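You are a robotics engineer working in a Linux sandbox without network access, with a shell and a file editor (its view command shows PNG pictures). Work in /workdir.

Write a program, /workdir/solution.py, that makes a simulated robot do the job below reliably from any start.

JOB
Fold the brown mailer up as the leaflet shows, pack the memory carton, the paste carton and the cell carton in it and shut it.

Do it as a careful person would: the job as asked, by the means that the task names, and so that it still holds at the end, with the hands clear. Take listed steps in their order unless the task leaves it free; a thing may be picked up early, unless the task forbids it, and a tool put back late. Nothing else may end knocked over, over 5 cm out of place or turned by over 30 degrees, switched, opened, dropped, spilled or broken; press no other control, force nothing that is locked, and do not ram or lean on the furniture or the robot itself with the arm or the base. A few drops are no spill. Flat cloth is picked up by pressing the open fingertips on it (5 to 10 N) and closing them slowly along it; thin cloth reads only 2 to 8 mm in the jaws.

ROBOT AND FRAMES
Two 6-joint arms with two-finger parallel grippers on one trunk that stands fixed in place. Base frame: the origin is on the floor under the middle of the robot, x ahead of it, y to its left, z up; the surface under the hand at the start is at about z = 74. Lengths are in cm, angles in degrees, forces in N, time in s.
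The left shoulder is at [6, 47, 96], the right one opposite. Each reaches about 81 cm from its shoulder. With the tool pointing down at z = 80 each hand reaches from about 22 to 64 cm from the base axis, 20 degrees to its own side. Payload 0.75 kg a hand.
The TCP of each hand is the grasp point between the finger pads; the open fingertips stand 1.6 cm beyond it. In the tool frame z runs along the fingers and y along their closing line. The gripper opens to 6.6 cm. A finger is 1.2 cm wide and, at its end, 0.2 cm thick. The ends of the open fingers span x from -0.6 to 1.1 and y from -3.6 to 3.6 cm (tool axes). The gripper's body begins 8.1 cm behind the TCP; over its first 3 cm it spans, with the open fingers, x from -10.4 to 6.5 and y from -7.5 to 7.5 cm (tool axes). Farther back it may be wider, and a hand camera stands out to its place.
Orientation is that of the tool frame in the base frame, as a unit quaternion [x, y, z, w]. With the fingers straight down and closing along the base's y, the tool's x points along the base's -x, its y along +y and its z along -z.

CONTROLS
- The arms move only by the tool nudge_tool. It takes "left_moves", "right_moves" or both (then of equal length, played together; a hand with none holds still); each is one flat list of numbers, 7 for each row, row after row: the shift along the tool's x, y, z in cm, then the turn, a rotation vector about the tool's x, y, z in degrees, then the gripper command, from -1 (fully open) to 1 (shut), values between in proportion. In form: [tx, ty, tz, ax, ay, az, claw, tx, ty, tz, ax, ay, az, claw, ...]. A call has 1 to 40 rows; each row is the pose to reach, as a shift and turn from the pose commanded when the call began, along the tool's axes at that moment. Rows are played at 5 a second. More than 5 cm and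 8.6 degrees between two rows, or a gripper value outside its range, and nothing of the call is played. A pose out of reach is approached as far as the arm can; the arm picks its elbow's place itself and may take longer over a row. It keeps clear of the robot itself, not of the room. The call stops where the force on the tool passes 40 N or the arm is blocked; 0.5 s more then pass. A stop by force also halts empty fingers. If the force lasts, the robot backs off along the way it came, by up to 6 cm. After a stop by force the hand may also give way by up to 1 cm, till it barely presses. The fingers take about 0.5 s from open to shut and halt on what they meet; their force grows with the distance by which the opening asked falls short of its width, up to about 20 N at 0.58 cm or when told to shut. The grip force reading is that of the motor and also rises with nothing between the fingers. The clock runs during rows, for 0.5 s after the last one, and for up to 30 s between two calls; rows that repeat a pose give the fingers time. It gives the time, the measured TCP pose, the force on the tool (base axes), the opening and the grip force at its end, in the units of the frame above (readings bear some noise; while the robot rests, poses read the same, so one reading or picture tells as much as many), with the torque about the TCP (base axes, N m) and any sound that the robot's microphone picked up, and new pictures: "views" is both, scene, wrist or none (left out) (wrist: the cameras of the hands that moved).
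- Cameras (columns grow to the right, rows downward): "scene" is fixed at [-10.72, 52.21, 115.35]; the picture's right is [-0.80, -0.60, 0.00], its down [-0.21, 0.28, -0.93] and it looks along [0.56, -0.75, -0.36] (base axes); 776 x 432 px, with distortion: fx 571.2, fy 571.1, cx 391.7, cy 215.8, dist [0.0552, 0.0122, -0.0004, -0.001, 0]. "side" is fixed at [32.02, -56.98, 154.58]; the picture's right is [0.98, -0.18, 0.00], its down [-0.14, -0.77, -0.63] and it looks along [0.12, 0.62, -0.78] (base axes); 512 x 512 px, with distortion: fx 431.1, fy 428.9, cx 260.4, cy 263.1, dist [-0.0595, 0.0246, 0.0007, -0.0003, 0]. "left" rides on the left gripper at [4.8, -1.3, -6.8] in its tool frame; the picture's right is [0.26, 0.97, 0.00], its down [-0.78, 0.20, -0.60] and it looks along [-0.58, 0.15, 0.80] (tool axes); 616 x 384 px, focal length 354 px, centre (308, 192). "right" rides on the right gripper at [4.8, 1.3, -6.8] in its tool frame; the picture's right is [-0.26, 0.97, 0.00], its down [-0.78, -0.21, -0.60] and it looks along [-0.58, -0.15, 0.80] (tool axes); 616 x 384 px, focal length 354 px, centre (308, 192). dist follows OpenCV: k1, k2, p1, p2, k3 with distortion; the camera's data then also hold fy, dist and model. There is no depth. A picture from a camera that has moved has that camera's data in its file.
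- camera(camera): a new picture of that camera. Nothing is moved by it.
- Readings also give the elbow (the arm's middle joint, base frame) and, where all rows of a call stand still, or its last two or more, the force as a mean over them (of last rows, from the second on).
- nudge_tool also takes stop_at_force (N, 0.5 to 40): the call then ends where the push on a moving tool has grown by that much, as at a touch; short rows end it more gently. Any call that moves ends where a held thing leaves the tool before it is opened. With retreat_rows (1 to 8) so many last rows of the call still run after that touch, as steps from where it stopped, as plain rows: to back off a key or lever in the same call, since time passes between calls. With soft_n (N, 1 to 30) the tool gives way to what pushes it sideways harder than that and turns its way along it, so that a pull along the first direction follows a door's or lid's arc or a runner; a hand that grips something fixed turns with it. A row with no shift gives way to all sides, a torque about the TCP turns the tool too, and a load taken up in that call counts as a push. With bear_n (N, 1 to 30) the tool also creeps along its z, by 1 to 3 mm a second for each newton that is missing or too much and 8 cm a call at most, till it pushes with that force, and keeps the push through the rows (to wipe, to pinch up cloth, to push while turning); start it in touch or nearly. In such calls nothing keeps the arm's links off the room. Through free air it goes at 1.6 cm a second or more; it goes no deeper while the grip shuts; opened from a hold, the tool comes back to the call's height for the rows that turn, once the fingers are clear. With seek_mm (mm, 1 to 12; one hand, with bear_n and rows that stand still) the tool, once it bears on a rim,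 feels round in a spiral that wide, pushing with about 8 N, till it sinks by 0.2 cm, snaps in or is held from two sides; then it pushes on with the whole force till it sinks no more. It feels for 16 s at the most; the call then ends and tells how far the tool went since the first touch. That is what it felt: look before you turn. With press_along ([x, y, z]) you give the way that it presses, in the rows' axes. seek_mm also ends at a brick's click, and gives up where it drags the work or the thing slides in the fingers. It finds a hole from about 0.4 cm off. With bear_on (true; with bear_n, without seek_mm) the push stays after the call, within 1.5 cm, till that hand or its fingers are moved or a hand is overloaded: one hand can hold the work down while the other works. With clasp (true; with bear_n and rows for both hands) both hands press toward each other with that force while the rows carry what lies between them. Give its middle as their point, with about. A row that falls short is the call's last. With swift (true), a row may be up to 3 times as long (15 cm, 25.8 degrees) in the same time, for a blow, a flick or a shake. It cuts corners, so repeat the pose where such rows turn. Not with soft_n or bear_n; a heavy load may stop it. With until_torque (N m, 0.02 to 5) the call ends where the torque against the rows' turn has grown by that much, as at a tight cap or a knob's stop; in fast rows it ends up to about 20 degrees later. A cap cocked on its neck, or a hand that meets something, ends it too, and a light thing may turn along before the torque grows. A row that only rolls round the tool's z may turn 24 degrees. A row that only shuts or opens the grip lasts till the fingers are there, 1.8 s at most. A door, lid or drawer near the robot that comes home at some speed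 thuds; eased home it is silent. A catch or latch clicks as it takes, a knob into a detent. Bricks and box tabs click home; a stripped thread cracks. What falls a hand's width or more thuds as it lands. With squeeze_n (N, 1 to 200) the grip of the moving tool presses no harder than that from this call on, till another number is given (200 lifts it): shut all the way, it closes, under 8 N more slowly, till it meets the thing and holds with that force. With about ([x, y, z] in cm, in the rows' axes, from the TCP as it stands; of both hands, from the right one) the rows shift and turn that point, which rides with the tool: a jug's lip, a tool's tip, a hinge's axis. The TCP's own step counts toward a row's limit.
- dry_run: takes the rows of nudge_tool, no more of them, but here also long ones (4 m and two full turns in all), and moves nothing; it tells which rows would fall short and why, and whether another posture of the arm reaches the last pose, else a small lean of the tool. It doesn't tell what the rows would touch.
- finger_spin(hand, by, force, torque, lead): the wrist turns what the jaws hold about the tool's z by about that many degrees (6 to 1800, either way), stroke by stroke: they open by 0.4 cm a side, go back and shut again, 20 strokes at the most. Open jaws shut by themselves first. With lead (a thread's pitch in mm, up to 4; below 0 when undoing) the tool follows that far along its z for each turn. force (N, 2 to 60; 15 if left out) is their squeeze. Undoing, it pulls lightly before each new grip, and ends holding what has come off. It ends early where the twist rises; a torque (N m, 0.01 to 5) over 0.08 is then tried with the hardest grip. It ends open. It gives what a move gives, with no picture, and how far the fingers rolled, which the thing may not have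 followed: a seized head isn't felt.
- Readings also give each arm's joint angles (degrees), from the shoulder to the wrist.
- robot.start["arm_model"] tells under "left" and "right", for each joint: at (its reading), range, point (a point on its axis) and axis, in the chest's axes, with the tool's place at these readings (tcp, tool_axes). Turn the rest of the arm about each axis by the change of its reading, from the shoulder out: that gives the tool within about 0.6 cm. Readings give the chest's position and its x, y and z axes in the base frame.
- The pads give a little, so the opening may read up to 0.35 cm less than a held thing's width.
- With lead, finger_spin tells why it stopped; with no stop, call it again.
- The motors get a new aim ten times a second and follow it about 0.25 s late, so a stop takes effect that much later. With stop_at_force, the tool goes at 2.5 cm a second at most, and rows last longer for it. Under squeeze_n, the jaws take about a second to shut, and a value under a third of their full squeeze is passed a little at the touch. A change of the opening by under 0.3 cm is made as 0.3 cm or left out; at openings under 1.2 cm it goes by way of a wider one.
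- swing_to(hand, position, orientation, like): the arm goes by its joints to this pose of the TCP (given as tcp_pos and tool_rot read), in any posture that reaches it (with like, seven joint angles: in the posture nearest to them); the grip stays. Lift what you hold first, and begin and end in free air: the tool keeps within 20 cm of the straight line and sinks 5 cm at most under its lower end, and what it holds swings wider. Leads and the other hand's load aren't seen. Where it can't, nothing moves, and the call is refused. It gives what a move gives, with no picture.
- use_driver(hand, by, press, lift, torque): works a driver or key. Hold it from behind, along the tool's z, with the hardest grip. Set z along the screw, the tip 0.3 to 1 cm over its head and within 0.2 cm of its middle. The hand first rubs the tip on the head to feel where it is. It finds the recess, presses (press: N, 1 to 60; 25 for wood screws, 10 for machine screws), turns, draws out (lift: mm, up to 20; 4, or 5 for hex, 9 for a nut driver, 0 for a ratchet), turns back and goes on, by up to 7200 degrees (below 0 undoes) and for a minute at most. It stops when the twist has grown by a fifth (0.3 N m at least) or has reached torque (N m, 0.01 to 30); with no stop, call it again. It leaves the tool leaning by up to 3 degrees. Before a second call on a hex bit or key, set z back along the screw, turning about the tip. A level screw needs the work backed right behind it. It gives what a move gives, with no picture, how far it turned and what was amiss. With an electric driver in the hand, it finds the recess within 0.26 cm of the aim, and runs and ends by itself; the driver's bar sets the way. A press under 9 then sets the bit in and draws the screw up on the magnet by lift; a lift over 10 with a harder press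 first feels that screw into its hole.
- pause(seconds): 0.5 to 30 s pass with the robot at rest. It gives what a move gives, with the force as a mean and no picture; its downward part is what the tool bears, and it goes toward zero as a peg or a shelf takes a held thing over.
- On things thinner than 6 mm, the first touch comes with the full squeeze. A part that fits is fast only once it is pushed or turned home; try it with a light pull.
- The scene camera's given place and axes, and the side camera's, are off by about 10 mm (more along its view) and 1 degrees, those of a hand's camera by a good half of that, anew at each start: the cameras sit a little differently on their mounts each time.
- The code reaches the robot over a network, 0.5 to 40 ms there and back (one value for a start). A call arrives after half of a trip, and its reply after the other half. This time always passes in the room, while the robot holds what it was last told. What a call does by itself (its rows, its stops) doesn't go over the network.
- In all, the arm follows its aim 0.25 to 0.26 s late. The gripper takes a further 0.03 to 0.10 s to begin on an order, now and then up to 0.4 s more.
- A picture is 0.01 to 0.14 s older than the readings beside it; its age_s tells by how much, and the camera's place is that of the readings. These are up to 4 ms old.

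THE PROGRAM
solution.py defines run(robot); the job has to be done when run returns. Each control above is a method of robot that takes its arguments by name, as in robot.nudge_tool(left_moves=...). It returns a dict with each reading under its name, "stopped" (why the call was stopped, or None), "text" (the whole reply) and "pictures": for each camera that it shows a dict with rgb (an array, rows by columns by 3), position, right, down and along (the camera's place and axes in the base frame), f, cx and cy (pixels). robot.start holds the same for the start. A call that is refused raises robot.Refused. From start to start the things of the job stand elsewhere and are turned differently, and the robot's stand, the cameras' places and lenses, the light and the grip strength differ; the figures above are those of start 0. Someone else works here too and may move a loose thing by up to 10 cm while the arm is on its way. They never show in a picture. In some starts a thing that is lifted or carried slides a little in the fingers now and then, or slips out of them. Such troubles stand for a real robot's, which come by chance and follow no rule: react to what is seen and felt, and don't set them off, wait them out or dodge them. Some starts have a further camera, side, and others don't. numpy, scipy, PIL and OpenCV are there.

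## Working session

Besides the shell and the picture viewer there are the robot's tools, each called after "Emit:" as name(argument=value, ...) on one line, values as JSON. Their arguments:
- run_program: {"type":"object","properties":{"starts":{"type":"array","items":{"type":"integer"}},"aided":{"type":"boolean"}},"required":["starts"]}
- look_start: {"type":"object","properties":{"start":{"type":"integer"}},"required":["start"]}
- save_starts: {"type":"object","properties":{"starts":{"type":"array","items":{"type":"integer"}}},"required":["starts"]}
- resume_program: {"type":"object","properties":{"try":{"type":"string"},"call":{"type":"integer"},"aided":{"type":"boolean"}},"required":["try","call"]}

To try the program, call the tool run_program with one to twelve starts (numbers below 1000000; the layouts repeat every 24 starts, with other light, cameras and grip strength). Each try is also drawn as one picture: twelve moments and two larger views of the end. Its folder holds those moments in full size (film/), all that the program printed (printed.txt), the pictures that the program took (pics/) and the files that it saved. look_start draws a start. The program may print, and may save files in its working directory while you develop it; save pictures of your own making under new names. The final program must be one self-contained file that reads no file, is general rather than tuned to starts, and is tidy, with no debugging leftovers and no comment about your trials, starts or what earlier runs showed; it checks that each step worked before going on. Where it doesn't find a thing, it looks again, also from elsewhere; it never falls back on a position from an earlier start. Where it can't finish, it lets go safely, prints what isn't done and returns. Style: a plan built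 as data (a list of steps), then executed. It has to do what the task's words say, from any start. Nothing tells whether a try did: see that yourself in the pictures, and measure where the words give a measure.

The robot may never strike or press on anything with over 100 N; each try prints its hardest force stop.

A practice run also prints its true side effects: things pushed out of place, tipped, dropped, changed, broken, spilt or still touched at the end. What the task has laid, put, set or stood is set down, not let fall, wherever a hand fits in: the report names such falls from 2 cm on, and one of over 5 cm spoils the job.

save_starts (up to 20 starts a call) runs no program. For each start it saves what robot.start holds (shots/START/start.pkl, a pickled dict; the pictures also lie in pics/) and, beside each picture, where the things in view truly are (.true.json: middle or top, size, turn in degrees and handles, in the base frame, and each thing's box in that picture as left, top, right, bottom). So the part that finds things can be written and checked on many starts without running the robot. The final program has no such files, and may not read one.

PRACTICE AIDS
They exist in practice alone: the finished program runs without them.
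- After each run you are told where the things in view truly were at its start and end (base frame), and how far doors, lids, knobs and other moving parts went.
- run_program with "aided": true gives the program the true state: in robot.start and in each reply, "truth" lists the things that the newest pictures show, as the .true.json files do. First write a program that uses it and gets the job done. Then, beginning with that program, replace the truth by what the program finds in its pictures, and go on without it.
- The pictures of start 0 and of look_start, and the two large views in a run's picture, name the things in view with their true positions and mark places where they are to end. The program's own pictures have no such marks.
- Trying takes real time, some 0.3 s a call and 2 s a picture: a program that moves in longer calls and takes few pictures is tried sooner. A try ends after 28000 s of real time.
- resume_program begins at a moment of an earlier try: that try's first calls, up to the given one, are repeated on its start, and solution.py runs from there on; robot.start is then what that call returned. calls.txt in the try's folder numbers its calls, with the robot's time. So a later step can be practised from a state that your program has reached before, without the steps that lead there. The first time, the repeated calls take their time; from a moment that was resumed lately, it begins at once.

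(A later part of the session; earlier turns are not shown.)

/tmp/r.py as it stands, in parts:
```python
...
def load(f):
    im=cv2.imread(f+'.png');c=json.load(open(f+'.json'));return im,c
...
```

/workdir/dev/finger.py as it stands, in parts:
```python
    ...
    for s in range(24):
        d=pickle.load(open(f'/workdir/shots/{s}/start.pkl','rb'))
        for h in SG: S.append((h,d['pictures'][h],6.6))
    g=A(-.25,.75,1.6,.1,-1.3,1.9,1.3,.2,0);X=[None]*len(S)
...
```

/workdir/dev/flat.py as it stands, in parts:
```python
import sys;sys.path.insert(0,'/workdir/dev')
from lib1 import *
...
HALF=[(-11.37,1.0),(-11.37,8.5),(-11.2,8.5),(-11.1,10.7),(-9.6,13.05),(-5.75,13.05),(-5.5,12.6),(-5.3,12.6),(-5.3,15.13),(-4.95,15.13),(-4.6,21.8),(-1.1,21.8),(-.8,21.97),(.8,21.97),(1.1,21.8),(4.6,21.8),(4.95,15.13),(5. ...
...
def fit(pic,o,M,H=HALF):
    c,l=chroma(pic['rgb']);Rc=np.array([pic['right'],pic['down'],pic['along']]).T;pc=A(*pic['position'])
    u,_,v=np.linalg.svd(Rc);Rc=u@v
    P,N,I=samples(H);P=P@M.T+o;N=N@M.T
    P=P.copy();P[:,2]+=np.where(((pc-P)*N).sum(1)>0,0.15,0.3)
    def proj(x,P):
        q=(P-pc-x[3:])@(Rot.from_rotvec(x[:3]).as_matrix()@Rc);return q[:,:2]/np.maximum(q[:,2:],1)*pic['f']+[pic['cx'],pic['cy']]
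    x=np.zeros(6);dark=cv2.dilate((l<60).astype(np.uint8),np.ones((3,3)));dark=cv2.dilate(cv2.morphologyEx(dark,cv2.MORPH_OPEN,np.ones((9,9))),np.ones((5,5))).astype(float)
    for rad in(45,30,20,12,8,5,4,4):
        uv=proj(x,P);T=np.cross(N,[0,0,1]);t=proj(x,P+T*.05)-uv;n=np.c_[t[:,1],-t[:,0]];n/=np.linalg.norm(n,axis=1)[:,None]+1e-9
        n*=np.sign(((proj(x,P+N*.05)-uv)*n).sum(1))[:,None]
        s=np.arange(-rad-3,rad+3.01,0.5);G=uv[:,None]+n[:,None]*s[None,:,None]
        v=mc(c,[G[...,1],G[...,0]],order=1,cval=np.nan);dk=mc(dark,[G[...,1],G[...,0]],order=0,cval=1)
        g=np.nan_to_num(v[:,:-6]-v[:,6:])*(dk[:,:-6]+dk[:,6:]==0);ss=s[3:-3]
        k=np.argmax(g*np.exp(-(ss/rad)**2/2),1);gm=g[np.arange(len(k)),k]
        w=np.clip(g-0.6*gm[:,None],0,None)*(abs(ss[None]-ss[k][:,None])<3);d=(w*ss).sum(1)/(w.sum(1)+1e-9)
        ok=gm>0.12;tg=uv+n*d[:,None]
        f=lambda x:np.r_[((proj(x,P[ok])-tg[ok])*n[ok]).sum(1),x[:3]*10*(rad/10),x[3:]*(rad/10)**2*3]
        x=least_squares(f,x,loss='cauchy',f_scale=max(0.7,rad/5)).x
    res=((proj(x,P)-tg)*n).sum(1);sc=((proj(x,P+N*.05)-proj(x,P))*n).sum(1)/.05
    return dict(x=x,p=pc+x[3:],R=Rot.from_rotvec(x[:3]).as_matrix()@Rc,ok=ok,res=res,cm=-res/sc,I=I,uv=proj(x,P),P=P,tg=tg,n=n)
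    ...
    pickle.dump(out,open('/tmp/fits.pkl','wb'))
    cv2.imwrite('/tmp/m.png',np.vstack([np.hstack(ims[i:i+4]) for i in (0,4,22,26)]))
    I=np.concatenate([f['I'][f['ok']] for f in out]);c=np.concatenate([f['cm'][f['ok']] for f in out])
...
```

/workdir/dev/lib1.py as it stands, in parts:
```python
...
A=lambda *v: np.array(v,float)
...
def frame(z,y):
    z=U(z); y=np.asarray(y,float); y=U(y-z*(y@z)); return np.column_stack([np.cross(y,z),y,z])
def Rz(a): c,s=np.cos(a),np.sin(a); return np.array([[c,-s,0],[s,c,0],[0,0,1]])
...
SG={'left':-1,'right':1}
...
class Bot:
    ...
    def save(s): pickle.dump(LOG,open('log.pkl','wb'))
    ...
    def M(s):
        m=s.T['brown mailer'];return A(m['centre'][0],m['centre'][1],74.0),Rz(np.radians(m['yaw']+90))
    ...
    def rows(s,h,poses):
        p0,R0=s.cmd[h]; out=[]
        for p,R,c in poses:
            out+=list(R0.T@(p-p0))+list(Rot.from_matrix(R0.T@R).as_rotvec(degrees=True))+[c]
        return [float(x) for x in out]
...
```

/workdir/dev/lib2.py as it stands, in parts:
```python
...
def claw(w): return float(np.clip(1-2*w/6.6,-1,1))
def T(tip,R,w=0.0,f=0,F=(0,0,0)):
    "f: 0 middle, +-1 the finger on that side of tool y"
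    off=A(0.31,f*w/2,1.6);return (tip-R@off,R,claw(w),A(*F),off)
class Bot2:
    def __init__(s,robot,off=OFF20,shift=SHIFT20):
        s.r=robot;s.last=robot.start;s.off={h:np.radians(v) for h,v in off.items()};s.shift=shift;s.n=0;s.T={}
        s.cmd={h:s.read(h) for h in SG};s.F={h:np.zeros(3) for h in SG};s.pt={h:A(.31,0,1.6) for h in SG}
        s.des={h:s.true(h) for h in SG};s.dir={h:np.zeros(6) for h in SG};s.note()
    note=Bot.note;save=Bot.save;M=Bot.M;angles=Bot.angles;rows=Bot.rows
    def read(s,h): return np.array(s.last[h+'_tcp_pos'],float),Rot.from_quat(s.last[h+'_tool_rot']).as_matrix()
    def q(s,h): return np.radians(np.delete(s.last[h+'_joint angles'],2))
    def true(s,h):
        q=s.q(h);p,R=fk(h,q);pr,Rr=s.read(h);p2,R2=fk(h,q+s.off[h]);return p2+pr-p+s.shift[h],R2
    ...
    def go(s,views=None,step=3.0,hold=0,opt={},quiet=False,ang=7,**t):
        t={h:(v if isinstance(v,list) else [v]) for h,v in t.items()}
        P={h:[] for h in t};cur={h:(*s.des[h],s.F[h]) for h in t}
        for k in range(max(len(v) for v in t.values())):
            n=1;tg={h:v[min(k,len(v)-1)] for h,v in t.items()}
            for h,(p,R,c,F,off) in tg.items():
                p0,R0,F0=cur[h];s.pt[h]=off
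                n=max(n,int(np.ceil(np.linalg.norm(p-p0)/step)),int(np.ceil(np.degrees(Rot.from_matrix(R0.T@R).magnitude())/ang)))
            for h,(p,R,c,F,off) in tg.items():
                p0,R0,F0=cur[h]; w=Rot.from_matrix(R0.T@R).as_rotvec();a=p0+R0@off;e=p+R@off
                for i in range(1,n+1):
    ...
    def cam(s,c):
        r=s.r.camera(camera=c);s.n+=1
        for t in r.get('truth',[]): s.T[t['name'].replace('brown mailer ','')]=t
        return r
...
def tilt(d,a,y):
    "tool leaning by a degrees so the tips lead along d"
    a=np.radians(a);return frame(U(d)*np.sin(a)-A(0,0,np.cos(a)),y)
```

```bash
cd /workdir
cat > dev/maps.py <<'E'
import sys,json,glob;sys.path.insert(0,'/workdir/dev')
from flat import *
def proj(p,P):
    R=np.array([p['right'],p['down'],p['along']]).T;q=(P-A(*p['position']))@R;z=q[...,2];x=q[...,0]/np.maximum(z,1e-3);y=q[...,1]/np.maximum(z,1e-3)
    if 'dist' in p:
        k=p['dist'];r=x*x+y*y;f=1+k[0]*r+k[1]*r*r;x,y=x*f,y*f
    return np.stack([x*p['f']+p['cx'],y*p.get('fy',p['f'])+p['cy']],-1),z
ims=[];S=3.0
for s in range(24):
    d=pickle.load(open(f'/workdir/shots/{s}/start.pkl','rb'));T={}
    for f in glob.glob(f'/workdir/shots/{s}/pics/*.true.json'):
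        for t in json.load(open(f))['things']: T[t['name']]=t
    g=np.mgrid[85:5:-1/S,35:-65:-1/S];P=np.stack([g[0],g[1],74+0*g[0]],-1);out=np.zeros(P.shape,np.uint8);best=np.zeros(P.shape[:2])
    for c in('scene','side','left','right'):
        if c not in d['pictures']: continue
        p=d['pictures'][c];uv,z=proj(p,P);im=cv2.remap(p['rgb'],uv[...,0].astype('f4'),uv[...,1].astype('f4'),1);l=im.mean(2)
        w=(z>0)*(l>1)*np.where(l>62,{'scene':2,'side':3,'left':4,'right':5}[c],.5);m=w>best;out[m]=im[m];best[m]=w[m]
    out=out[...,::-1].copy();px=lambda p:(int((35-p[1])*S),int((85-p[0])*S))
    m=T['brown mailer'];M=Rz(np.radians(m['yaw']+90));H=np.array(HALF+[(x,-y) for x,y in HALF[::-1]])@M[:2,:2].T+m['centre'][:2]
    cv2.polylines(out,[np.array([px(h) for h in H])],True,(0,255,255),1)
    for n,c in(('memory',(0,255,0)),('paste',(255,0,0)),('cell',(0,0,255))):
        if n+' carton' in T: cv2.circle(out,px(T[n+' carton']['centre']),4,c,-1)
    cv2.drawMarker(out,px((40,0)),(255,0,255),0,10,1);cv2.putText(out,str(s),(3,16),0,.6,(255,255,255),2)
    ims.append(out);print(s,m['centre'][:2],(m['yaw']+90+180)%360-180,[T[n+' carton']['centre'][:2] if n+' carton' in T else None for n in('memory','paste','cell')],'side' in d['pictures'])
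cv2.imwrite('/tmp/m.png',np.vstack([np.hstack(ims[i:i+6]) for i in range(0,24,6)]))
E
python dev/maps.py
```

```text
0 [33.9, -15.0] -15.0 [[50.4, 12.8], [37.6, 14.4], [57.0, -0.1]] True
1 [43.4, -10.5] -39.0 [[35.7, 13.8], [42.3, 14.1], [62.2, 12.4]] True
2 [34.8, -22.5] -1.0 [[36.5, 15.2], [40.3, 4.2], [53.6, 3.8]] True
3 [41.8, -16.0] -147.0 [[35.2, 18.8], [58.5, 9.2], [46.0, 19.9]] True
4 [40.5, -23.2] -9.0 [[37.0, 11.1], [47.3, 9.4], [57.4, 3.4]] True
5 [40.8, -9.3] -83.0 [[60.7, 5.8], [38.6, 7.6], [47.5, 10.9]] True
6 [37.9, -13.3] -18.0 [[40.0, 20.3], [57.8, 10.0], [49.0, 12.3]] True
7 [37.2, -32.1] 10.0 [[27.0, 2.5], [38.1, -2.0], [55.1, -9.4]] True
8 [37.8, -13.6] 5.0 [[38.1, 17.8], [49.8, 16.1], [64.2, 16.3]] True
9 [45.4, -26.7] -7.0 [[30.1, 1.6], [41.4, 2.6], [50.4, 9.8]] True
10 [46.0, -24.5] -74.0 [[61.0, 12.3], [46.4, 11.6], [47.5, 1.3]] True
11 [45.0, -25.1] -63.0 [[25.7, -5.9], [36.5, 3.0], [48.9, -0.4]] True
12 [41.9, -22.4] -5.0 [[41.4, 11.7], [55.4, 4.1], [51.9, 14.2]] True
13 [34.8, -31.0] -9.0 [[36.7, -1.4], [55.8, -3.4], [46.1, -6.4]] True
14 [36.5, -20.7] -17.0 [[55.8, 7.4], [32.6, 12.8], [44.5, 12.0]] True
15 [41.4, -34.8] 81.0 [[55.9, -1.8], [37.5, 3.6], [25.9, -9.2]] True
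16 [45.2, -9.4] -121.0 [[37.0, 24.3], [32.1, 13.5], [57.6, 15.1]] True
17 [42.1, -22.7] 10.0 [[35.8, 12.0], [51.5, 11.0], [50.1, -2.4]] True
18 [35.2, -33.4] -64.0 [[30.4, -6.1], [38.1, 3.7], [55.1, -6.4]] True
19 [51.7, -24.4] -127.0 [[53.4, 5.1], [38.9, 13.2], [30.7, 5.0]] True
20 [34.5, -7.5] -13.0 [[42.7, 19.2], [67.5, 13.2], [48.7, 9.3]] True
21 [37.4, -30.7] 12.0 [[28.0, -1.7], [51.2, -3.7], [59.6, -4.8]] True
22 [54.2, -21.3] -120.0 [[50.5, -0.1], [46.5, 9.6], [58.7, 13.4]] True
23 [34.5, -32.5] 43.0 [[31.2, -0.6], [43.3, -6.1], [57.6, -6.8]] True
```

View /tmp/m.png

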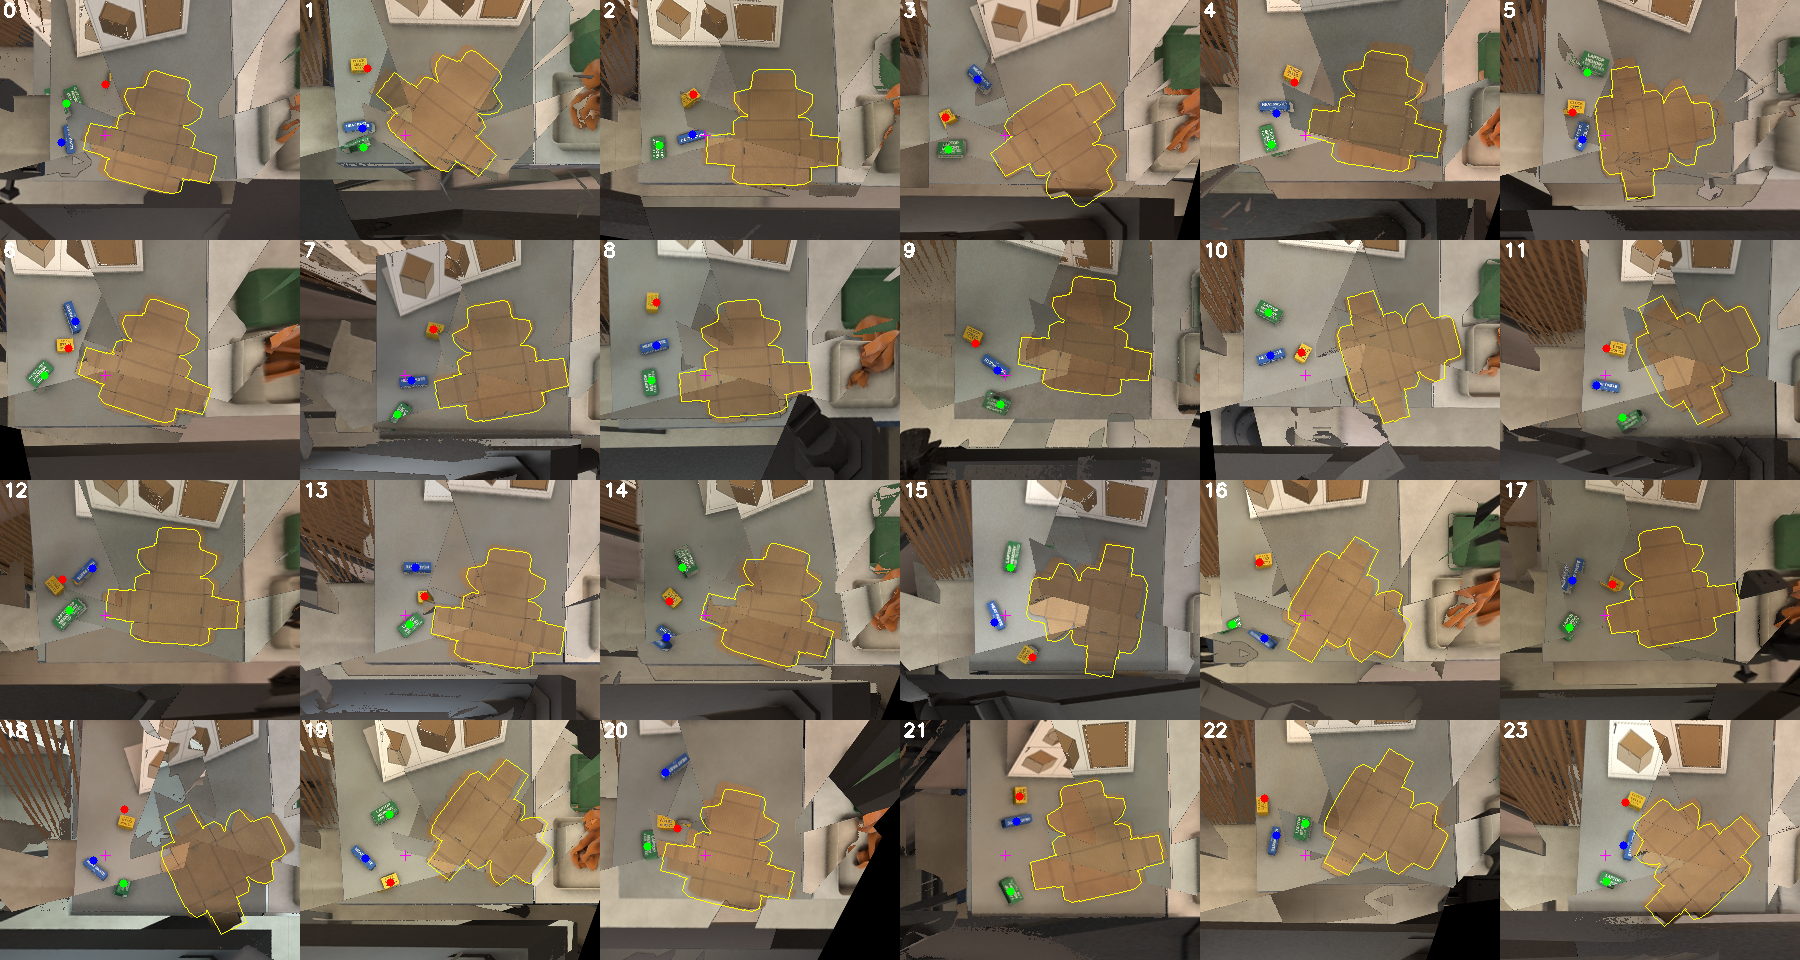

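```bash
cd /workdir
python - <<'E'
s=open('/workdir/dev/lib2.py').read()
s=s.replace("def T(tip,R,w=0.0,f=0,F=(0,0,0)):","def T(tip,R,w=0.0,f=0,F=(0,0,0),c=None):").replace("return (tip-R@off,R,claw(w),A(*F),off)","return (tip-R@off,R,claw(w) if c is None else c,A(*F),off)")
s=s.replace("s.des={h:s.true(h) for h in SG}","s.c={h:-1. for h in SG};s.des={h:s.true(h) for h in SG}")
s=s.replace("cur={h:(*s.des[h],s.F[h]) for h in t}","cur={h:(*s.des[h],s.F[h]) for h in t}")
open('/workdir/dev/lib2.py','w').write(s)
E
cat > /tmp/run.py <<'E'
def run(robot):
    b=Bot2(robot)
    def twist(X,Y,ang,F,ydir):
        o,M=b.M();W=lambda *p:o+M@A(*p)
        R0=frame((0,0,-1),M@A(*ydir));S=lambda z,a=0,F=0:T(W(X,Y,z),Rz(np.radians(a))@R0,6.6,0,(0,0,-F))
        b.go(right=S(6),quiet=True);b.go(right=S(.9),step=1,quiet=True);b.go(right=S(.35,0,F),step=.2,hold=2)
        b.go(right=S(.35,ang,F),ang=4,hold=1);b.go(right=S(.35,0,F),ang=4,hold=1);b.go(right=S(6),quiet=True)
    twist(0,-3,25,8,(1,0,0))
    twist(0,-12,20,8,(1,0,0))
    twist(8.3,-3,20,8,(0,1,0))
    # one-hand scoop of the right inner wall
    o,M=b.M();W=lambda *p:o+M@A(*p)
    d=M@A(0,1,0)
    def S(a,w,c=None,F=0,dz=0,y=-15.6):
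        return T(W(0,y,.3+dz),tilt(-d,a,d),w,1,(0,0,-F),c)
    b.go(right=S(-2.5,6.6,dz=5),quiet=True);b.go(right=S(-2.5,6.6,dz=.6),step=1,quiet=True);b.go(right=S(-2.5,6.6,F=8),step=.2,hold=2)
    b.go(right=S(-2.5,6.2,1.,8),hold=6,opt=dict(squeeze_n=4))
    for a in (10,20,30,40):
        b.go(right=S(a,6.2,1.,8),ang=3)
    b.cam('scene')
    b.go(right=S(40,6.6,dz=1),hold=3,opt=dict(squeeze_n=200))
    b.go(right=S(40,6.6,dz=6))
    b.save()
E
cat dev/lib1.py dev/lib2.py /tmp/run.py > solution.py; python dev/fake.py 20 2>&1| grep -i -E "warn|plate|error|reach" | head
```

```text
(no output)
```

Emit:
run_program(starts=[20], aided=true)

```text
start 20: the program ran to its end; ended at 47 s after 29 calls; force stops 0; side effects: none; picture: runs/014_start20/film.png
truly, at the start (base frame, cm): brown mailer middle [34.5, -7.5, 74.1], turned -103.0 degrees; memory carton middle [42.7, 19.2, 74.8], turned -171.0 degrees; brown mailer inside top [34.9, -7.6, 74.3], turned -103.0 degrees; paste carton middle [67.5, 13.2, 74.9], turned 131.0 degrees; cell carton middle [48.7, 9.3, 74.8], turned 88.0 degrees; brown mailer back wall middle [42.6, -9.3, 74.1], turned to -0.0 degrees (shut 90.0, open 0.0); brown mailer front wall middle [26.5, -5.7, 74.1], turned to 0.0 degrees (shut 90.0, open 0.0); brown mailer right outer wall middle [31.9, -19.3, 74.1], turned to -0.0 degrees (shut 90.0, open 0.0); brown mailer right back ear middle [40.1, -19.8, 74.1], turned to 0.0 degrees (shut 90.0, open 0.0); brown mailer right front ear middle [24.2, -16.3, 74.1], turned to -0.0 degrees (shut 90.0, open 0.0); brown mailer right wall top middle [31.2, -22.7, 74.1], turned to -0.0 degrees (shut 90.0, open 0.0); brown mailer left outer wall middle [37.1, 4.2, 74.1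], turned to -0.0 degrees (shut 90.0, open 0.0); brown mailer left back ear middle [44.8, 1.2, 74.1], turned to 0.0 degrees (shut 90.0, open 0.0); brown mailer left front ear middle [28.9, 4.7, 74.1], turned to -0.0 degrees (shut 90.0, open 0.0); brown mailer lid middle [50.6, -11.1, 74.1], turned to -0.0 degrees (shut 90.0, open 0.0); brown mailer right inner wall middle [30.4, -26.0, 74.1], turned to -0.0 degrees (shut 90.0, open 0.0)
truly, at the end (base frame, cm): brown mailer middle [34.5, -6.7, 74.2], turned -101.0 degrees; memory carton middle [42.7, 19.2, 74.8], turned -171.0 degrees; brown mailer inside top [34.9, -6.8, 74.3], turned -101.0 degrees; paste carton middle [67.5, 13.2, 74.9], turned 131.0 degrees; cell carton middle [48.7, 9.3, 74.8], turned 88.0 degrees; brown mailer right inner wall middle [30.9, -25.2, 74.9], turned to 14.5 degrees (shut 90.0, open 0.0); brown mailer right wall top middle [31.6, -21.9, 74.2], turned to -0.3 degrees (shut 90.0, open 0.0); brown mailer right outer wall middle [32.2, -18.5, 74.2], turned to 0.0 degrees (shut 90.0, open 0.0); brown mailer right back ear middle [40.5, -18.9, 74.2], turned to 0.1 degrees (shut 90.0, open 0.0); brown mailer right front ear middle [24.5, -15.7, 74.2], turned to 0.0 degrees (shut 90.0, open 0.0); brown mailer right lid wing middle [48.8, -19.7, 74.2], turned to 0.1 degrees (shut 90.0, open 0.0); brown mailer back wall middle [42.7, -8.3, 74.2], turned to -0.0 degrees (shut 90.0, open 0.0); brown mailer front wall middle [26.4, -5.2, 74.2], turned to 0.0 degrees (shut 90.0, open 0.0); brown mailer lid middle [50.7, -9.9, 74.2], turned to 0.0 degrees (shut 90.0, open 0.0); brown mailer left back ear middle [44.6, 2.3, 74.2], turned to 0.1 degrees (shut 90.0, open 0.0); brown mailer left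 front ear middle [28.6, 5.4, 74.2], turned to 0.0 degrees (shut 90.0, open 0.0)
truly, parts that move: brown mailer back wall turns from 90 (shut) to 0 (open) degrees: -0 at the start, -0 to -0 on the way, -0 at the end; brown mailer front wall turns from 90 (shut) to 0 (open) degrees: 0 at the start, 0 to 0 on the way, 0 at the end; brown mailer right outer wall turns from 90 (shut) to 0 (open) degrees: -0 at the start, -0.1 to -0 on the way, 0 at the end; brown mailer right back ear turns from 90 (shut) to 0 (open) degrees: 0 at the start, 0 to 0.1 on the way, 0.1 at the end; brown mailer right front ear turns from 90 (shut) to 0 (open) degrees: -0 at the start, -0 to -0 on the way, 0 at the end; brown mailer right wall top turns from 90 (shut) to 0 (open) degrees: -0 at the start, -0.3 to 4.2 on the way, -0.3 at the end; brown mailer left outer wall turns from 90 (shut) to 0 (open) degrees: -0 at the start, -0 to -0 on the way, 0 at the end; brown mailer left back ear turns from 90 (shut) to 0 (open) degrees: 0 at the start, 0 to 0.1 on the way, 0.1 at the end
3 r [ 0.   -3.    0.35] at [-0.04 -3.27  0.24] F [-2. -6. 11.] 6.59 M[34.5, -7.5, 74.1],-13.0,t0 
4 r [-0.18 -3.84  0.35] at [ 0.39 -4.26  0.27] F [-2. -8. 11.] 6.56 M[34.8, -6.7, 74.1],-12.0,t0 
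5 r [-0.05 -3.51  0.35] at [-0.07 -3.45  0.26] F [4. 8. 6.] 6.59 M[34.6, -7.0, 74.1],-12.0,t0 
9 r [ -0.   -12.     0.35] at [ -0.19 -12.11   0.29] F [-1. -2. 11.] 6.56 M[34.5, -7.1, 74.2],-12.0,t0 
10 r [ -0.22 -12.57   0.35] at [ -0.01 -12.98   0.3 ] F [ -4. -10.  12.] 6.56 M[34.4, -6.5, 74.2],-10.0,t0 
11 r [  0.04 -12.25   0.35] at [ -0.06 -12.14   0.28] F [3. 5. 7.] 6.59 M[34.3, -6.8, 74.1],-11.0,t0 
15 r [ 8.3  -3.    0.35] at [ 8.08 -3.04  0.25] F [ 0.  1. 14.] 6.51 M[34.3, -6.9, 74.1],-11.0,t0 
16 r [ 8.43 -3.01  0.35] at [ 8.79 -3.07  0.29] F [-4. -7.  7.] 6.59 M[34.1, -7.0, 74.2],-10.0,t0 
17 r [ 8.3  -3.    0.35] at [ 7.8  -2.94  0.25] F [3. 5. 9.] 6.53 M[34.3, -6.9, 74.2],-11.0,t0 
21 r [  0.  -15.6   0.3] at [ -0.29 -15.84   0.29] F [ 0. -1. 13.] 6.59 M[34.2, -6.9, 74.2],-11.0,t0 
22 r [ -0.02 -15.5    0.3 ] at [ -0.29 -15.83   0.3 ] F [-3. -8. 15.] 6.29 M[34.2, -7.0, 74.2],-11.0,t0 
23 r [ -0.1  -15.62   0.3 ] at [ -0.33 -15.83   0.35] F [-7. -9. 10.] 6.29 M[34.3, -6.9, 74.2],-11.0,t0 RIW=11 RWT=2
24 r [ -0.2  -15.64   0.3 ] at [ -0.43 -15.78   0.39] F [ -6. -10.  14.] 6.24 M[34.4, -6.9, 74.1],-11.0,t0 RIW=18 RWT=4
25 r [ -0.18 -15.74   0.3 ] at [ -0.37 -15.81   0.37] F [ -6. -12.  15.] 6.21 M[34.4, -6.8, 74.2],-11.0,t0 RIW=28 RWT=4
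26 r [ -0.28 -15.76   0.3 ] at [ -0.44 -15.71   0.37] F [ -5. -13.  20.] 6.18 M[34.5, -6.8, 74.2],-11.0,t0 RIW=40 RWT=2
28 r [ -0.26 -15.85   1.3 ] at [ -0.13 -15.77   1.37] F [ 5.  8. -6.] 6.59 M[34.5, -6.7, 74.2],-11.0,t0 RIW=14
29 r [ -0.26 -15.85   6.3 ] at [ -0.21 -15.7    6.33] F [ 1. -1. -6.] 6.59 M[34.5, -6.7, 74.2],-11.0,t0 RIW=14
```

```bash
cd /workdir; cat runs/014_start20/printed.txt | head -8
```

```text
3 r [ 0.   -3.    0.35] at [-0.04 -3.27  0.24] F [-2. -6. 11.] 6.59 M[34.5, -7.5, 74.1],-13.0,t0 
4 r [-0.18 -3.84  0.35] at [ 0.39 -4.26  0.27] F [-2. -8. 11.] 6.56 M[34.8, -6.7, 74.1],-12.0,t0 
5 r [-0.05 -3.51  0.35] at [-0.07 -3.45  0.26] F [4. 8. 6.] 6.59 M[34.6, -7.0, 74.1],-12.0,t0 
9 r [ -0.   -12.     0.35] at [ -0.19 -12.11   0.29] F [-1. -2. 11.] 6.56 M[34.5, -7.1, 74.2],-12.0,t0 
10 r [ -0.22 -12.57   0.35] at [ -0.01 -12.98   0.3 ] F [ -4. -10.  12.] 6.56 M[34.4, -6.5, 74.2],-10.0,t0 
11 r [  0.04 -12.25   0.35] at [ -0.06 -12.14   0.28] F [3. 5. 7.] 6.59 M[34.3, -6.8, 74.1],-11.0,t0 
15 r [ 8.3  -3.    0.35] at [ 8.08 -3.04  0.25] F [ 0.  1. 14.] 6.51 M[34.3, -6.9, 74.1],-11.0,t0 
16 r [ 8.43 -3.01  0.35] at [ 8.79 -3.07  0.29] F [-4. -7.  7.] 6.59 M[34.1, -7.0, 74.2],-10.0,t0 
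```

```bash
cd /workdir
cat > /tmp/run.py <<'E'
def run(robot):
    b=Bot2(robot)
    o,M=b.M();W=lambda *p:o+M@A(*p)
    d=M@A(1,0,0);Y=-3
    def S(a,w,c=None,F=0,dz=0,x=-5.15):
        return T(W(x,Y,.3+dz),tilt(-d,a,d),w,1,(0,0,-F),c)
    b.go(right=S(-2.5,6.6,dz=5),quiet=True);b.go(right=S(-2.5,6.6,dz=.6),step=1,quiet=True);b.go(right=S(-2.5,6.6,F=7),step=.2,hold=2)
    b.go(right=S(-2.5,6.2,1.,7),hold=6,opt=dict(squeeze_n=4),quiet=True)
    b.go(right=S(42,6.2,1.,7),ang=3)
    b.go(right=S(42,6.6,dz=1),hold=3,opt=dict(squeeze_n=200),quiet=True)
    b.go(right=S(42,6.6,dz=4))
    o,M=b.M();a0=b.T['front wall']['now'];L=6.22;t=8
    E=lambda a:W(-5.15-L*np.cos(np.radians(a)),Y,.15+L*np.sin(np.radians(a)))
    R=tilt(d,t,d);h=(E(a0)[2]-74.25)/np.cos(np.radians(t));print(h)
    P=lambda a,w,c=None,out=0,up=0,R=R:T(E(a)+R[:,2]*h-d*out+A(0,0,up),R,w,-1,(0,0,0),c)
    b.go(right=P(a0,6.6,out=1,up=3),quiet=True);b.go(right=P(a0,6.6,out=1),step=.7,quiet=True)
    wa=lambda a:h*np.tan(np.radians(90-t-a))+.3
    b.go(right=P(a0,wa(a0)+.3),hold=2)
    for a in (20,30,45,60,82):
        b.go(right=P(a,wa(a),1.),hold=2,step=.4,opt=dict(squeeze_n=8))
    G=lambda a,up=0:T(E(a)+tilt(d,90-a,d)[:,2]*h+A(0,0,up),tilt(d,90-a,d),.3,0,c=1.)
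    b.go(right=G(90),opt=dict(squeeze_n=200),hold=2)
    b.cam('scene')
    b.go(right=G(90,3));b.go(right=G(90,8));b.cam('scene');b.go(right=G(90,.3))
    o=A(38,-11,74);M=Rz(.2);d=M@A(1,0,0)
    b.go(right=G(90,.3),step=1.5,ang=4)
    M=Rz(0);d=M@A(1,0,0)
    b.go(right=G(90,.3),step=1.5,ang=4)
    for a in (110,130,140):
        b.go(right=G(a),ang=5)
    b.cam('scene')
    b.go(right=G(80),ang=5)
    p=G(80);b.go(right=(p[0],p[1],claw(3),*p[3:]),hold=3)
    b.go(right=(p[0]+A(0,0,5),p[1],claw(3),*p[3:]),hold=3)
    b.save()
E
cat dev/lib1.py dev/lib2.py /tmp/run.py > solution.py; python dev/fake.py 20 2>&1| grep -i -E "warn|plate|error|reach" | head -5
```

```text
FAKE plate? right [ 15.   -17.48  83.24]
FAKE plate? right [ 14.79 -17.45  83.03]
FAKE plate? right [ 14.68 -17.5   82.8 ]
FAKE plate? right [ 14.57 -17.54  82.57]
FAKE plate? right [ 14.46 -17.59  82.35]
```

Emit:
run_program(starts=[20], aided=true)

```text
start 20: the program ran to its end; ended at 6 s after 3 calls; force stops 0; side effects: none; picture: runs/015_start20/film.png
truly, at the start (base frame, cm): brown mailer middle [34.5, -7.5, 74.1], turned -103.0 degrees; memory carton middle [42.7, 19.2, 74.8], turned -171.0 degrees; brown mailer inside top [34.9, -7.6, 74.3], turned -103.0 degrees; paste carton middle [67.5, 13.2, 74.9], turned 131.0 degrees; cell carton middle [48.7, 9.3, 74.8], turned 88.0 degrees; brown mailer back wall middle [42.6, -9.3, 74.1], turned to -0.0 degrees (shut 90.0, open 0.0); brown mailer front wall middle [26.5, -5.7, 74.1], turned to 0.0 degrees (shut 90.0, open 0.0); brown mailer right outer wall middle [31.9, -19.3, 74.1], turned to -0.0 degrees (shut 90.0, open 0.0); brown mailer right back ear middle [40.1, -19.8, 74.1], turned to 0.0 degrees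 (shut 90.0, open 0.0); brown mailer right front ear middle [24.2, -16.3, 74.1], turned to -0.0 degrees (shut 90.0, open 0.0); brown mailer right wall top middle [31.2, -22.7, 74.1], turned to -0.0 degrees (shut 90.0, open 0.0); brown mailer left outer wall middle [37.1, 4.2, 74.1], turned to -0.0 degrees (shut 90.0, open 0.0); brown mailer left back ear middle [44.8, 1.2, 74.1], turned to 0.0 degrees (shut 90.0, open 0.0); brown mailer left front ear middle [28.9, 4.7, 74.1], turned to -0.0 degrees (shut 90.0, open 0.0); brown mailer lid middle [50.6, -11.1, 74.1], turned to -0.0 degrees (shut 90.0, open 0.0); brown mailer right inner wall middle [30.4, -26.0, 74.1], turned to -0.0 degrees (shut 90.0, open 0.0)
truly, at the end (base frame, cm): brown mailer middle [34.5, -7.5, 74.1], turned -103.0 degrees; memory carton middle [42.7, 19.2, 74.8], turned -171.0 degrees; brown mailer inside top [34.9, -7.6, 74.3], turned -103.0 degrees; paste carton middle [67.5, 13.2, 74.9], turned 131.0 degrees; cell carton middle [48.7, 9.3, 74.8], turned 88.0 degrees; brown mailer front wall middle [26.5, -5.7, 74.1], turned to 0.0 degrees (shut 90.0, open 0.0); brown mailer right front ear middle [24.2, -16.3, 74.1], turned to -0.0 degrees (shut 90.0, open 0.0); brown mailer right outer wall middle [31.9, -19.3, 74.1], turned to -0.0 degrees (shut 90.0, open 0.0); brown mailer left front ear middle [28.9, 4.7, 74.1], turned to -0.0 degrees (shut 90.0, open 0.0); brown mailer right wall top middle [31.2, -22.7, 74.1], turned to -0.0 degrees (shut 90.0, open 0.0); brown mailer back wall middle [42.6, -9.3, 74.1], turned to -0.0 degrees (shut 90.0, open 0.0); brown mailer left outer wall middle [37.1, 4.2, 74.1], turned to -0.0 degrees (shut 90.0, open 0.0); brown mailer right inner wall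 middle [30.4, -26.0, 74.1], turned to -0.0 degrees (shut 90.0, open 0.0); brown mailer right back ear middle [40.1, -19.8, 74.1], turned to 0.0 degrees (shut 90.0, open 0.0); brown mailer left wall top middle [37.9, 7.6, 74.1], turned to -0.0 degrees (shut 90.0, open 0.0); brown mailer left back ear middle [44.8, 1.2, 74.1], turned to 0.0 degrees (shut 90.0, open 0.0)
truly, parts that move: brown mailer back wall turns from 90 (shut) to 0 (open) degrees: -0 at the start, -0 to -0 on the way, -0 at the end; brown mailer front wall turns from 90 (shut) to 0 (open) degrees: 0 at the start, 0 to 0 on the way, 0 at the end; brown mailer right outer wall turns from 90 (shut) to 0 (open) degrees: -0 at the start, -0 to -0 on the way, -0 at the end; brown mailer right back ear turns from 90 (shut) to 0 (open) degrees: 0 at the start, 0 to 0 on the way, 0 at the end; brown mailer right front ear turns from 90 (shut) to 0 (open) degrees: -0 at the start, -0 to -0 on the way, -0 at the end; brown mailer right wall top turns from 90 (shut) to 0 (open) degrees: -0 at the start, -0 to -0 on the way, -0 at the end; brown mailer left outer wall turns from 90 (shut) to 0 (open) degrees: -0 at the start, -0 to -0 on the way, -0 at the end; brown mailer left back ear turns from 90 (shut) to 0 (open) degrees: 0 at the start, 0 to 0 on the way, 0 at the end
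STOPPED None ["right hand out of reach, approached as far as the arm can: row 1 (row 1: the arm would meet the robot's body; short by 0.4 cm and 1.0 degrees)"]
```

```bash
cd /workdir; cat runs/015_start20/printed.txt | head -12
```

```text
STOPPED None ["right hand out of reach, approached as far as the arm can: row 1 (row 1: the arm would meet the robot's body; short by 0.4 cm and 1.0 degrees)"]
```

```bash
cd /workdir; cat > /tmp/run.py <<'E'
def run(robot):
    b=Bot2(robot)
    import re
    first=True
    for name,y in(('yX',A(1,0,0)),('y-X',A(-1,0,0)),('yY',A(0,1,0)),('y-Y',A(0,-1,0))):
      for t in(-20,0,10,20,30,45):
        out=[]
        for z,c in((74.3,-1),(74.3,1),(78,-1),(78,1)):
            R=tilt(A(1,0,0),t,y);xs=np.arange(46,12,-1.)
            P=[(A(46,-11,100),R,c)]+[(A(x,-11,z)-R[:,2]*1.6,R,c) for x in xs]
            try: r=robot.dry_run(right_moves=b.rows('right',P))
            except Exception as e: print(e);out.append(None);continue
            if first: print(r['text'][:900],list(r));first=False
            m=re.findall(r"row (\d+): the arm would meet",r['text'])
            out.append(xs[int(m[0])-2]+1 if m else r['text'][:80])
        print(name,t,out)
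E
cat dev/lib1.py dev/lib2.py /tmp/run.py > solution.py
```

```text
(no output)
```

Emit:
run_program(starts=[20], aided=true)

```text
start 20: the program ran to its end; ended at 1 s after 96 calls; force stops 0; side effects: none; picture: runs/016_start20/film.png
truly, at the start (base frame, cm): brown mailer middle [34.5, -7.5, 74.1], turned -103.0 degrees; memory carton middle [42.7, 19.2, 74.8], turned -171.0 degrees; brown mailer inside top [34.9, -7.6, 74.3], turned -103.0 degrees; paste carton middle [67.5, 13.2, 74.9], turned 131.0 degrees; cell carton middle [48.7, 9.3, 74.8], turned 88.0 degrees; brown mailer back wall middle [42.6, -9.3, 74.1], turned to -0.0 degrees (shut 90.0, open 0.0); brown mailer front wall middle [26.5, -5.7, 74.1], turned to 0.0 degrees (shut 90.0, open 0.0); brown mailer right outer wall middle [31.9, -19.3, 74.1], turned to -0.0 degrees (shut 90.0, open 0.0); brown mailer right back ear middle [40.1, -19.8, 74.1], turned to 0.0 degrees (shut 90.0, open 0.0); brown mailer right front ear middle [24.2, -16.3, 74.1], turned to -0.0 degrees (shut 90.0, open 0.0); brown mailer right wall top middle [31.2, -22.7, 74.1], turned to -0.0 degrees (shut 90.0, open 0.0); brown mailer left outer wall middle [37.1, 4.2, 74.1], turned to -0.0 degrees (shut 90.0, open 0.0); brown mailer left back ear middle [44.8, 1.2, 74.1], turned to 0.0 degrees (shut 90.0, open 0.0); brown mailer left front ear middle [28.9, 4.7, 74.1], turned to -0.0 degrees (shut 90.0, open 0.0); brown mailer lid middle [50.6, -11.1, 74.1], turned to -0.0 degrees (shut 90.0, open 0.0); brown mailer right inner wall middle [30.4, -26.0, 74.1], turned to -0.0 degrees (shut 90.0, open 0.0)
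truly, at the end (base frame, cm): brown mailer middle [34.5, -7.5, 74.1], turned -103.0 degrees; memory carton middle [42.7, 19.2, 74.8], turned -171.0 degrees; brown mailer inside top [34.9, -7.6, 74.3], turned -103.0 degrees; paste carton middle [67.5, 13.2, 74.9], turned 131.0 degrees; cell carton middle [48.7, 9.3, 74.8], turned 88.0 degrees; brown mailer back wall middle [42.6, -9.3, 74.1], turned to -0.0 degrees (shut 90.0, open 0.0); brown mailer front wall middle [26.5, -5.7, 74.1], turned to 0.0 degrees (shut 90.0, open 0.0); brown mailer right outer wall middle [31.9, -19.3, 74.1], turned to -0.0 degrees (shut 90.0, open 0.0); brown mailer right back ear middle [40.1, -19.8, 74.1], turned to 0.0 degrees (shut 90.0, open 0.0); brown mailer right front ear middle [24.2, -16.3, 74.1], turned to -0.0 degrees (shut 90.0, open 0.0); brown mailer right wall top middle [31.2, -22.7, 74.1], turned to -0.0 degrees (shut 90.0, open 0.0); brown mailer left outer wall middle [37.1, 4.2, 74.1], turned to -0.0 degrees (shut 90.0, open 0.0); brown mailer left back ear middle [44.8, 1.2, 74.1], turned to 0.0 degrees (shut 90.0, open 0.0); brown mailer left front ear middle [28.9, 4.7, 74.1], turned to -0.0 degrees (shut 90.0, open 0.0); brown mailer lid middle [50.6, -11.1, 74.1], turned to -0.0 degrees (shut 90.0, open 0.0); brown mailer right inner wall middle [30.4, -26.0, 74.1], turned to -0.0 degrees (shut 90.0, open 0.0)
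truly, parts that move: brown mailer back wall turns from 90 (shut) to 0 (open) degrees: -0 at the start, -0 to -0 on the way, -0 at the end; brown mailer front wall turns from 90 (shut) to 0 (open) degrees: 0 at the start, 0 to 0 on the way, 0 at the end; brown mailer right outer wall turns from 90 (shut) to 0 (open) degrees: -0 at the start, -0 to -0 on the way, -0 at the end; brown mailer right back ear turns from 90 (shut) to 0 (open) degrees: 0 at the start, 0 to 0 on the way, 0 at the end; brown mailer right front ear turns from 90 (shut) to 0 (open) degrees: -0 at the start, -0 to -0 on the way, -0 at the end; brown mailer right wall top turns from 90 (shut) to 0 (open) degrees: -0 at the start, -0 to -0 on the way, -0 at the end; brown mailer left outer wall turns from 90 (shut) to 0 (open) degrees: -0 at the start, -0 to -0 on the way, -0 at the end; brown mailer left back ear turns from 90 (shut) to 0 (open) degrees: 0 at the start, 0 to 0 on the way, 0 at the end
11, 12, 13, 14, 15,', 'right hand would fall short: row 2, 3, 4, 5, 6, 7, 8, 9, 10, 11, 12, 13, 14, 15,', 'right hand would fall short: row 2, 3, 4, 5, 6, 7, 8, 9, 10, 11, 12, 13, 14, 15,', 'right hand would fall short: row 2, 3, 4, 5, 6, 7, 8, 9, 10, 11, 12, 13, 14, 15,']
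y-X -20 ['right hand would fall short: row 1, 2, 28, 29, 30, 31, 32, 33, 34, 35 (row 1: th', 'right hand would fall short: row 1, 2, 28, 29, 30, 31, 32, 33, 34, 35 (row 1: th', 'right hand would fall short: row 1, 2, 28, 29, 30, 31, 32, 33, 34, 35 (row 1: th', 'right hand would fall short: row 1, 2, 28, 29, 30, 31, 32, 33, 34, 35 (row 1: th']
y-X 0 [np.float64(24.0), np.float64(24.0), np.float64(23.0), np.float64(23.0)]
y-X 10 [np.float64(27.0), np.float64(27.0), np.float64(25.0), np.float64(25.0)]
y-X 20 [np.float64(29.0), np.float64(29.0), np.float64(26.0), np.float64(26.0)]
y-X 30 [np.float64(30.0), np.float64(30.0), np.float64(29.0), np.float64(29.0)]
y-X 45 [np.float64(32.0), np.float64(32.0), np.float64(31.0), np.float64(31.0)]
yY -20 ['right hand would fall short: row 1, 2, 31, 32, 33, 34, 35 (row 1: joint 5 at its', 'right hand would fall short: row 1, 2, 31, 32, 33, 34, 35 (row 1: joint 5 at its', 'right hand would fall short: row 1, 2, 30, 31, 32, 33, 34, 35 (row 1: joint 5 at', 'right hand would fall short: row 1, 2, 30, 31, 32, 33, 34, 35 (row 1: joint 5 at']
yY 0 [np.float64(23.0), np.float64(23.0), np.float64(20.0), np.float64(20.0)]
yY 10 [np.float64(26.0), np.float64(26.0), np.float64(21.0), np.float64(21.0)]
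yY 20 [np.float64(27.0), np.float64(27.0), np.float64(22.0), np.float64(22.0)]
yY 30 [np.float64(28.0), np.float64(28.0), np.float64(27.0), np.float64(27.0)]
yY 45 [np.float64(32.0), np.float64(32.0), np.float64(29.0), np.float64(29.0)]
y-Y -20 ['right hand would fall short: row 1, 2, 31, 32, 33, 34, 35 (row 1: the arm is str', 'right hand would fall short: row 1, 2, 31, 32, 33, 34, 35 (row 1: the arm is str', 'right hand would fall short: row 1, 2, 31, 32, 33, 34, 35 (row 1: the arm is str', 'right hand would fall short: row 1, 2, 31, 32, 33, 34, 35 (row 1: the arm is str']
y-Y 0 [np.float64(20.0), np.float64(20.0), np.float64(20.0), np.float64(20.0)]
y-Y 10 [np.float64(22.0), np.float64(22.0), np.float64(21.0), np.float64(21.0)]
y-Y 20 [np.float64(33.0), np.float64(33.0), np.float64(22.0), np.float64(22.0)]
y-Y 30 [np.float64(34.0), np.float64(34.0), np.float64(33.0), np.float64(33.0)]
y-Y 45 [np.float64(35.0), np.float64(35.0), np.float64(35.0), np.float64(35.0)]
```

```bash
cd /workdir; cat runs/016_start20/printed.txt | cut -c1-700| sed 's/np.float64//g' | head -40
```

```text
right hand would fall short: row 1, 2, 28, 29, 30, 31, 32, 33, 34, 35 (row 1: joint 5 at its end (1 is at the shoulder); short by 4.1 cm and 30.0 degrees; no clear posture reaches the last pose from here) ['stopped', 'text', 'right hand would fall short', 'truth', 'pictures']
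yX -20 ['right hand would fall short: row 1, 2, 28, 29, 30, 31, 32, 33, 34, 35 (row 1: jo', 'right hand would fall short: row 1, 2, 28, 29, 30, 31, 32, 33, 34, 35 (row 1: jo', 'right hand would fall short: row 1, 2, 28, 29, 30, 31, 32, 33, 34, 35 (row 1: jo', 'right hand would fall short: row 1, 2, 28, 29, 30, 31, 32, 33, 34, 35 (row 1: jo']
yX 0 [(24.0), (24.0), (23.0), (23.0)]
yX 10 [(27.0), (27.0), (25.0), (25.0)]
yX 20 ['right hand would fall short: row 16, 17, 18, 19, 20, 21, 22, 23, 24, 25, 26, 27,', 'right hand would fall short: row 16, 17, 18, 19, 20, 21, 22, 23, 24, 25, 26, 27,', 'right hand would fall short: row 19, 20, 21, 22, 23, 24, 25, 26, 27, 28, 29, 30,', 'right hand would fall short: row 19, 20, 21, 22, 23, 24, 25, 26, 27, 28, 29, 30,']
yX 30 ['right hand would fall short: row 4, 5, 6, 7, 8, 9, 10, 11, 12, 13, 14, 15, 16, 1', 'right hand would fall short: row 4, 5, 6, 7, 8, 9, 10, 11, 12, 13, 14, 15, 16, 1', 'right hand would fall short: row 7, 8, 9, 10, 11, 12, 13, 14, 15, 16, 17, 18, 19', 'right hand would fall short: row 7, 8, 9, 10, 11, 12, 13, 14, 15, 16, 17, 18, 19']
yX 45 ['right hand would fall short: row 2, 3, 4, 5, 6, 7, 8, 9, 10, 11, 12, 13, 14, 15,', 'right hand would fall short: row 2, 3, 4, 5, 6, 7, 8, 9, 10, 11, 12, 13, 14, 15,', 'right hand would fall short: row 2, 3, 4, 5, 6, 7, 8, 9, 10, 11, 12, 13, 14, 15,', 'right hand would fall short: row 2, 3, 4, 5, 6, 7, 8, 9, 10, 11, 12, 13, 14, 15,']
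y-X -20 ['right hand would fall short: row 1, 2, 28, 29, 30, 31, 32, 33, 34, 35 (row 1: th', 'right hand would fall short: row 1, 2, 28, 29, 30, 31, 32, 33, 34, 35 (row 1: th', 'right hand would fall short: row 1, 2, 28, 29, 30, 31, 32, 33, 34, 35 (row 1: th', 'right hand would fall short: row 1, 2, 28, 29, 30, 31, 32, 33, 34, 35 (row 1: th']
y-X 0 [(24.0), (24.0), (23.0), (23.0)]
y-X 10 [(27.0), (27.0), (25.0), (25.0)]
y-X 20 [(29.0), (29.0), (26.0), (26.0)]
y-X 30 [(30.0), (30.0), (29.0), (29.0)]
y-X 45 [(32.0), (32.0), (31.0), (31.0)]
yY -20 ['right hand would fall short: row 1, 2, 31, 32, 33, 34, 35 (row 1: joint 5 at its', 'right hand would fall short: row 1, 2, 31, 32, 33, 34, 35 (row 1: joint 5 at its', 'right hand would fall short: row 1, 2, 30, 31, 32, 33, 34, 35 (row 1: joint 5 at', 'right hand would fall short: row 1, 2, 30, 31, 32, 33, 34, 35 (row 1: joint 5 at']
yY 0 [(23.0), (23.0), (20.0), (20.0)]
yY 10 [(26.0), (26.0), (21.0), (21.0)]
yY 20 [(27.0), (27.0), (22.0), (22.0)]
yY 30 [(28.0), (28.0), (27.0), (27.0)]
yY 45 [(32.0), (32.0), (29.0), (29.0)]
y-Y -20 ['right hand would fall short: row 1, 2, 31, 32, 33, 34, 35 (row 1: the arm is str', 'right hand would fall short: row 1, 2, 31, 32, 33, 34, 35 (row 1: the arm is str', 'right hand would fall short: row 1, 2, 31, 32, 33, 34, 35 (row 1: the arm is str', 'right hand would fall short: row 1, 2, 31, 32, 33, 34, 35 (row 1: the arm is str']
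y-Y 0 [(20.0), (20.0), (20.0), (20.0)]
y-Y 10 [(22.0), (22.0), (21.0), (21.0)]
y-Y 20 [(33.0), (33.0), (22.0), (22.0)]
y-Y 30 [(34.0), (34.0), (33.0), (33.0)]
y-Y 45 [(35.0), (35.0), (35.0), (35.0)]
```

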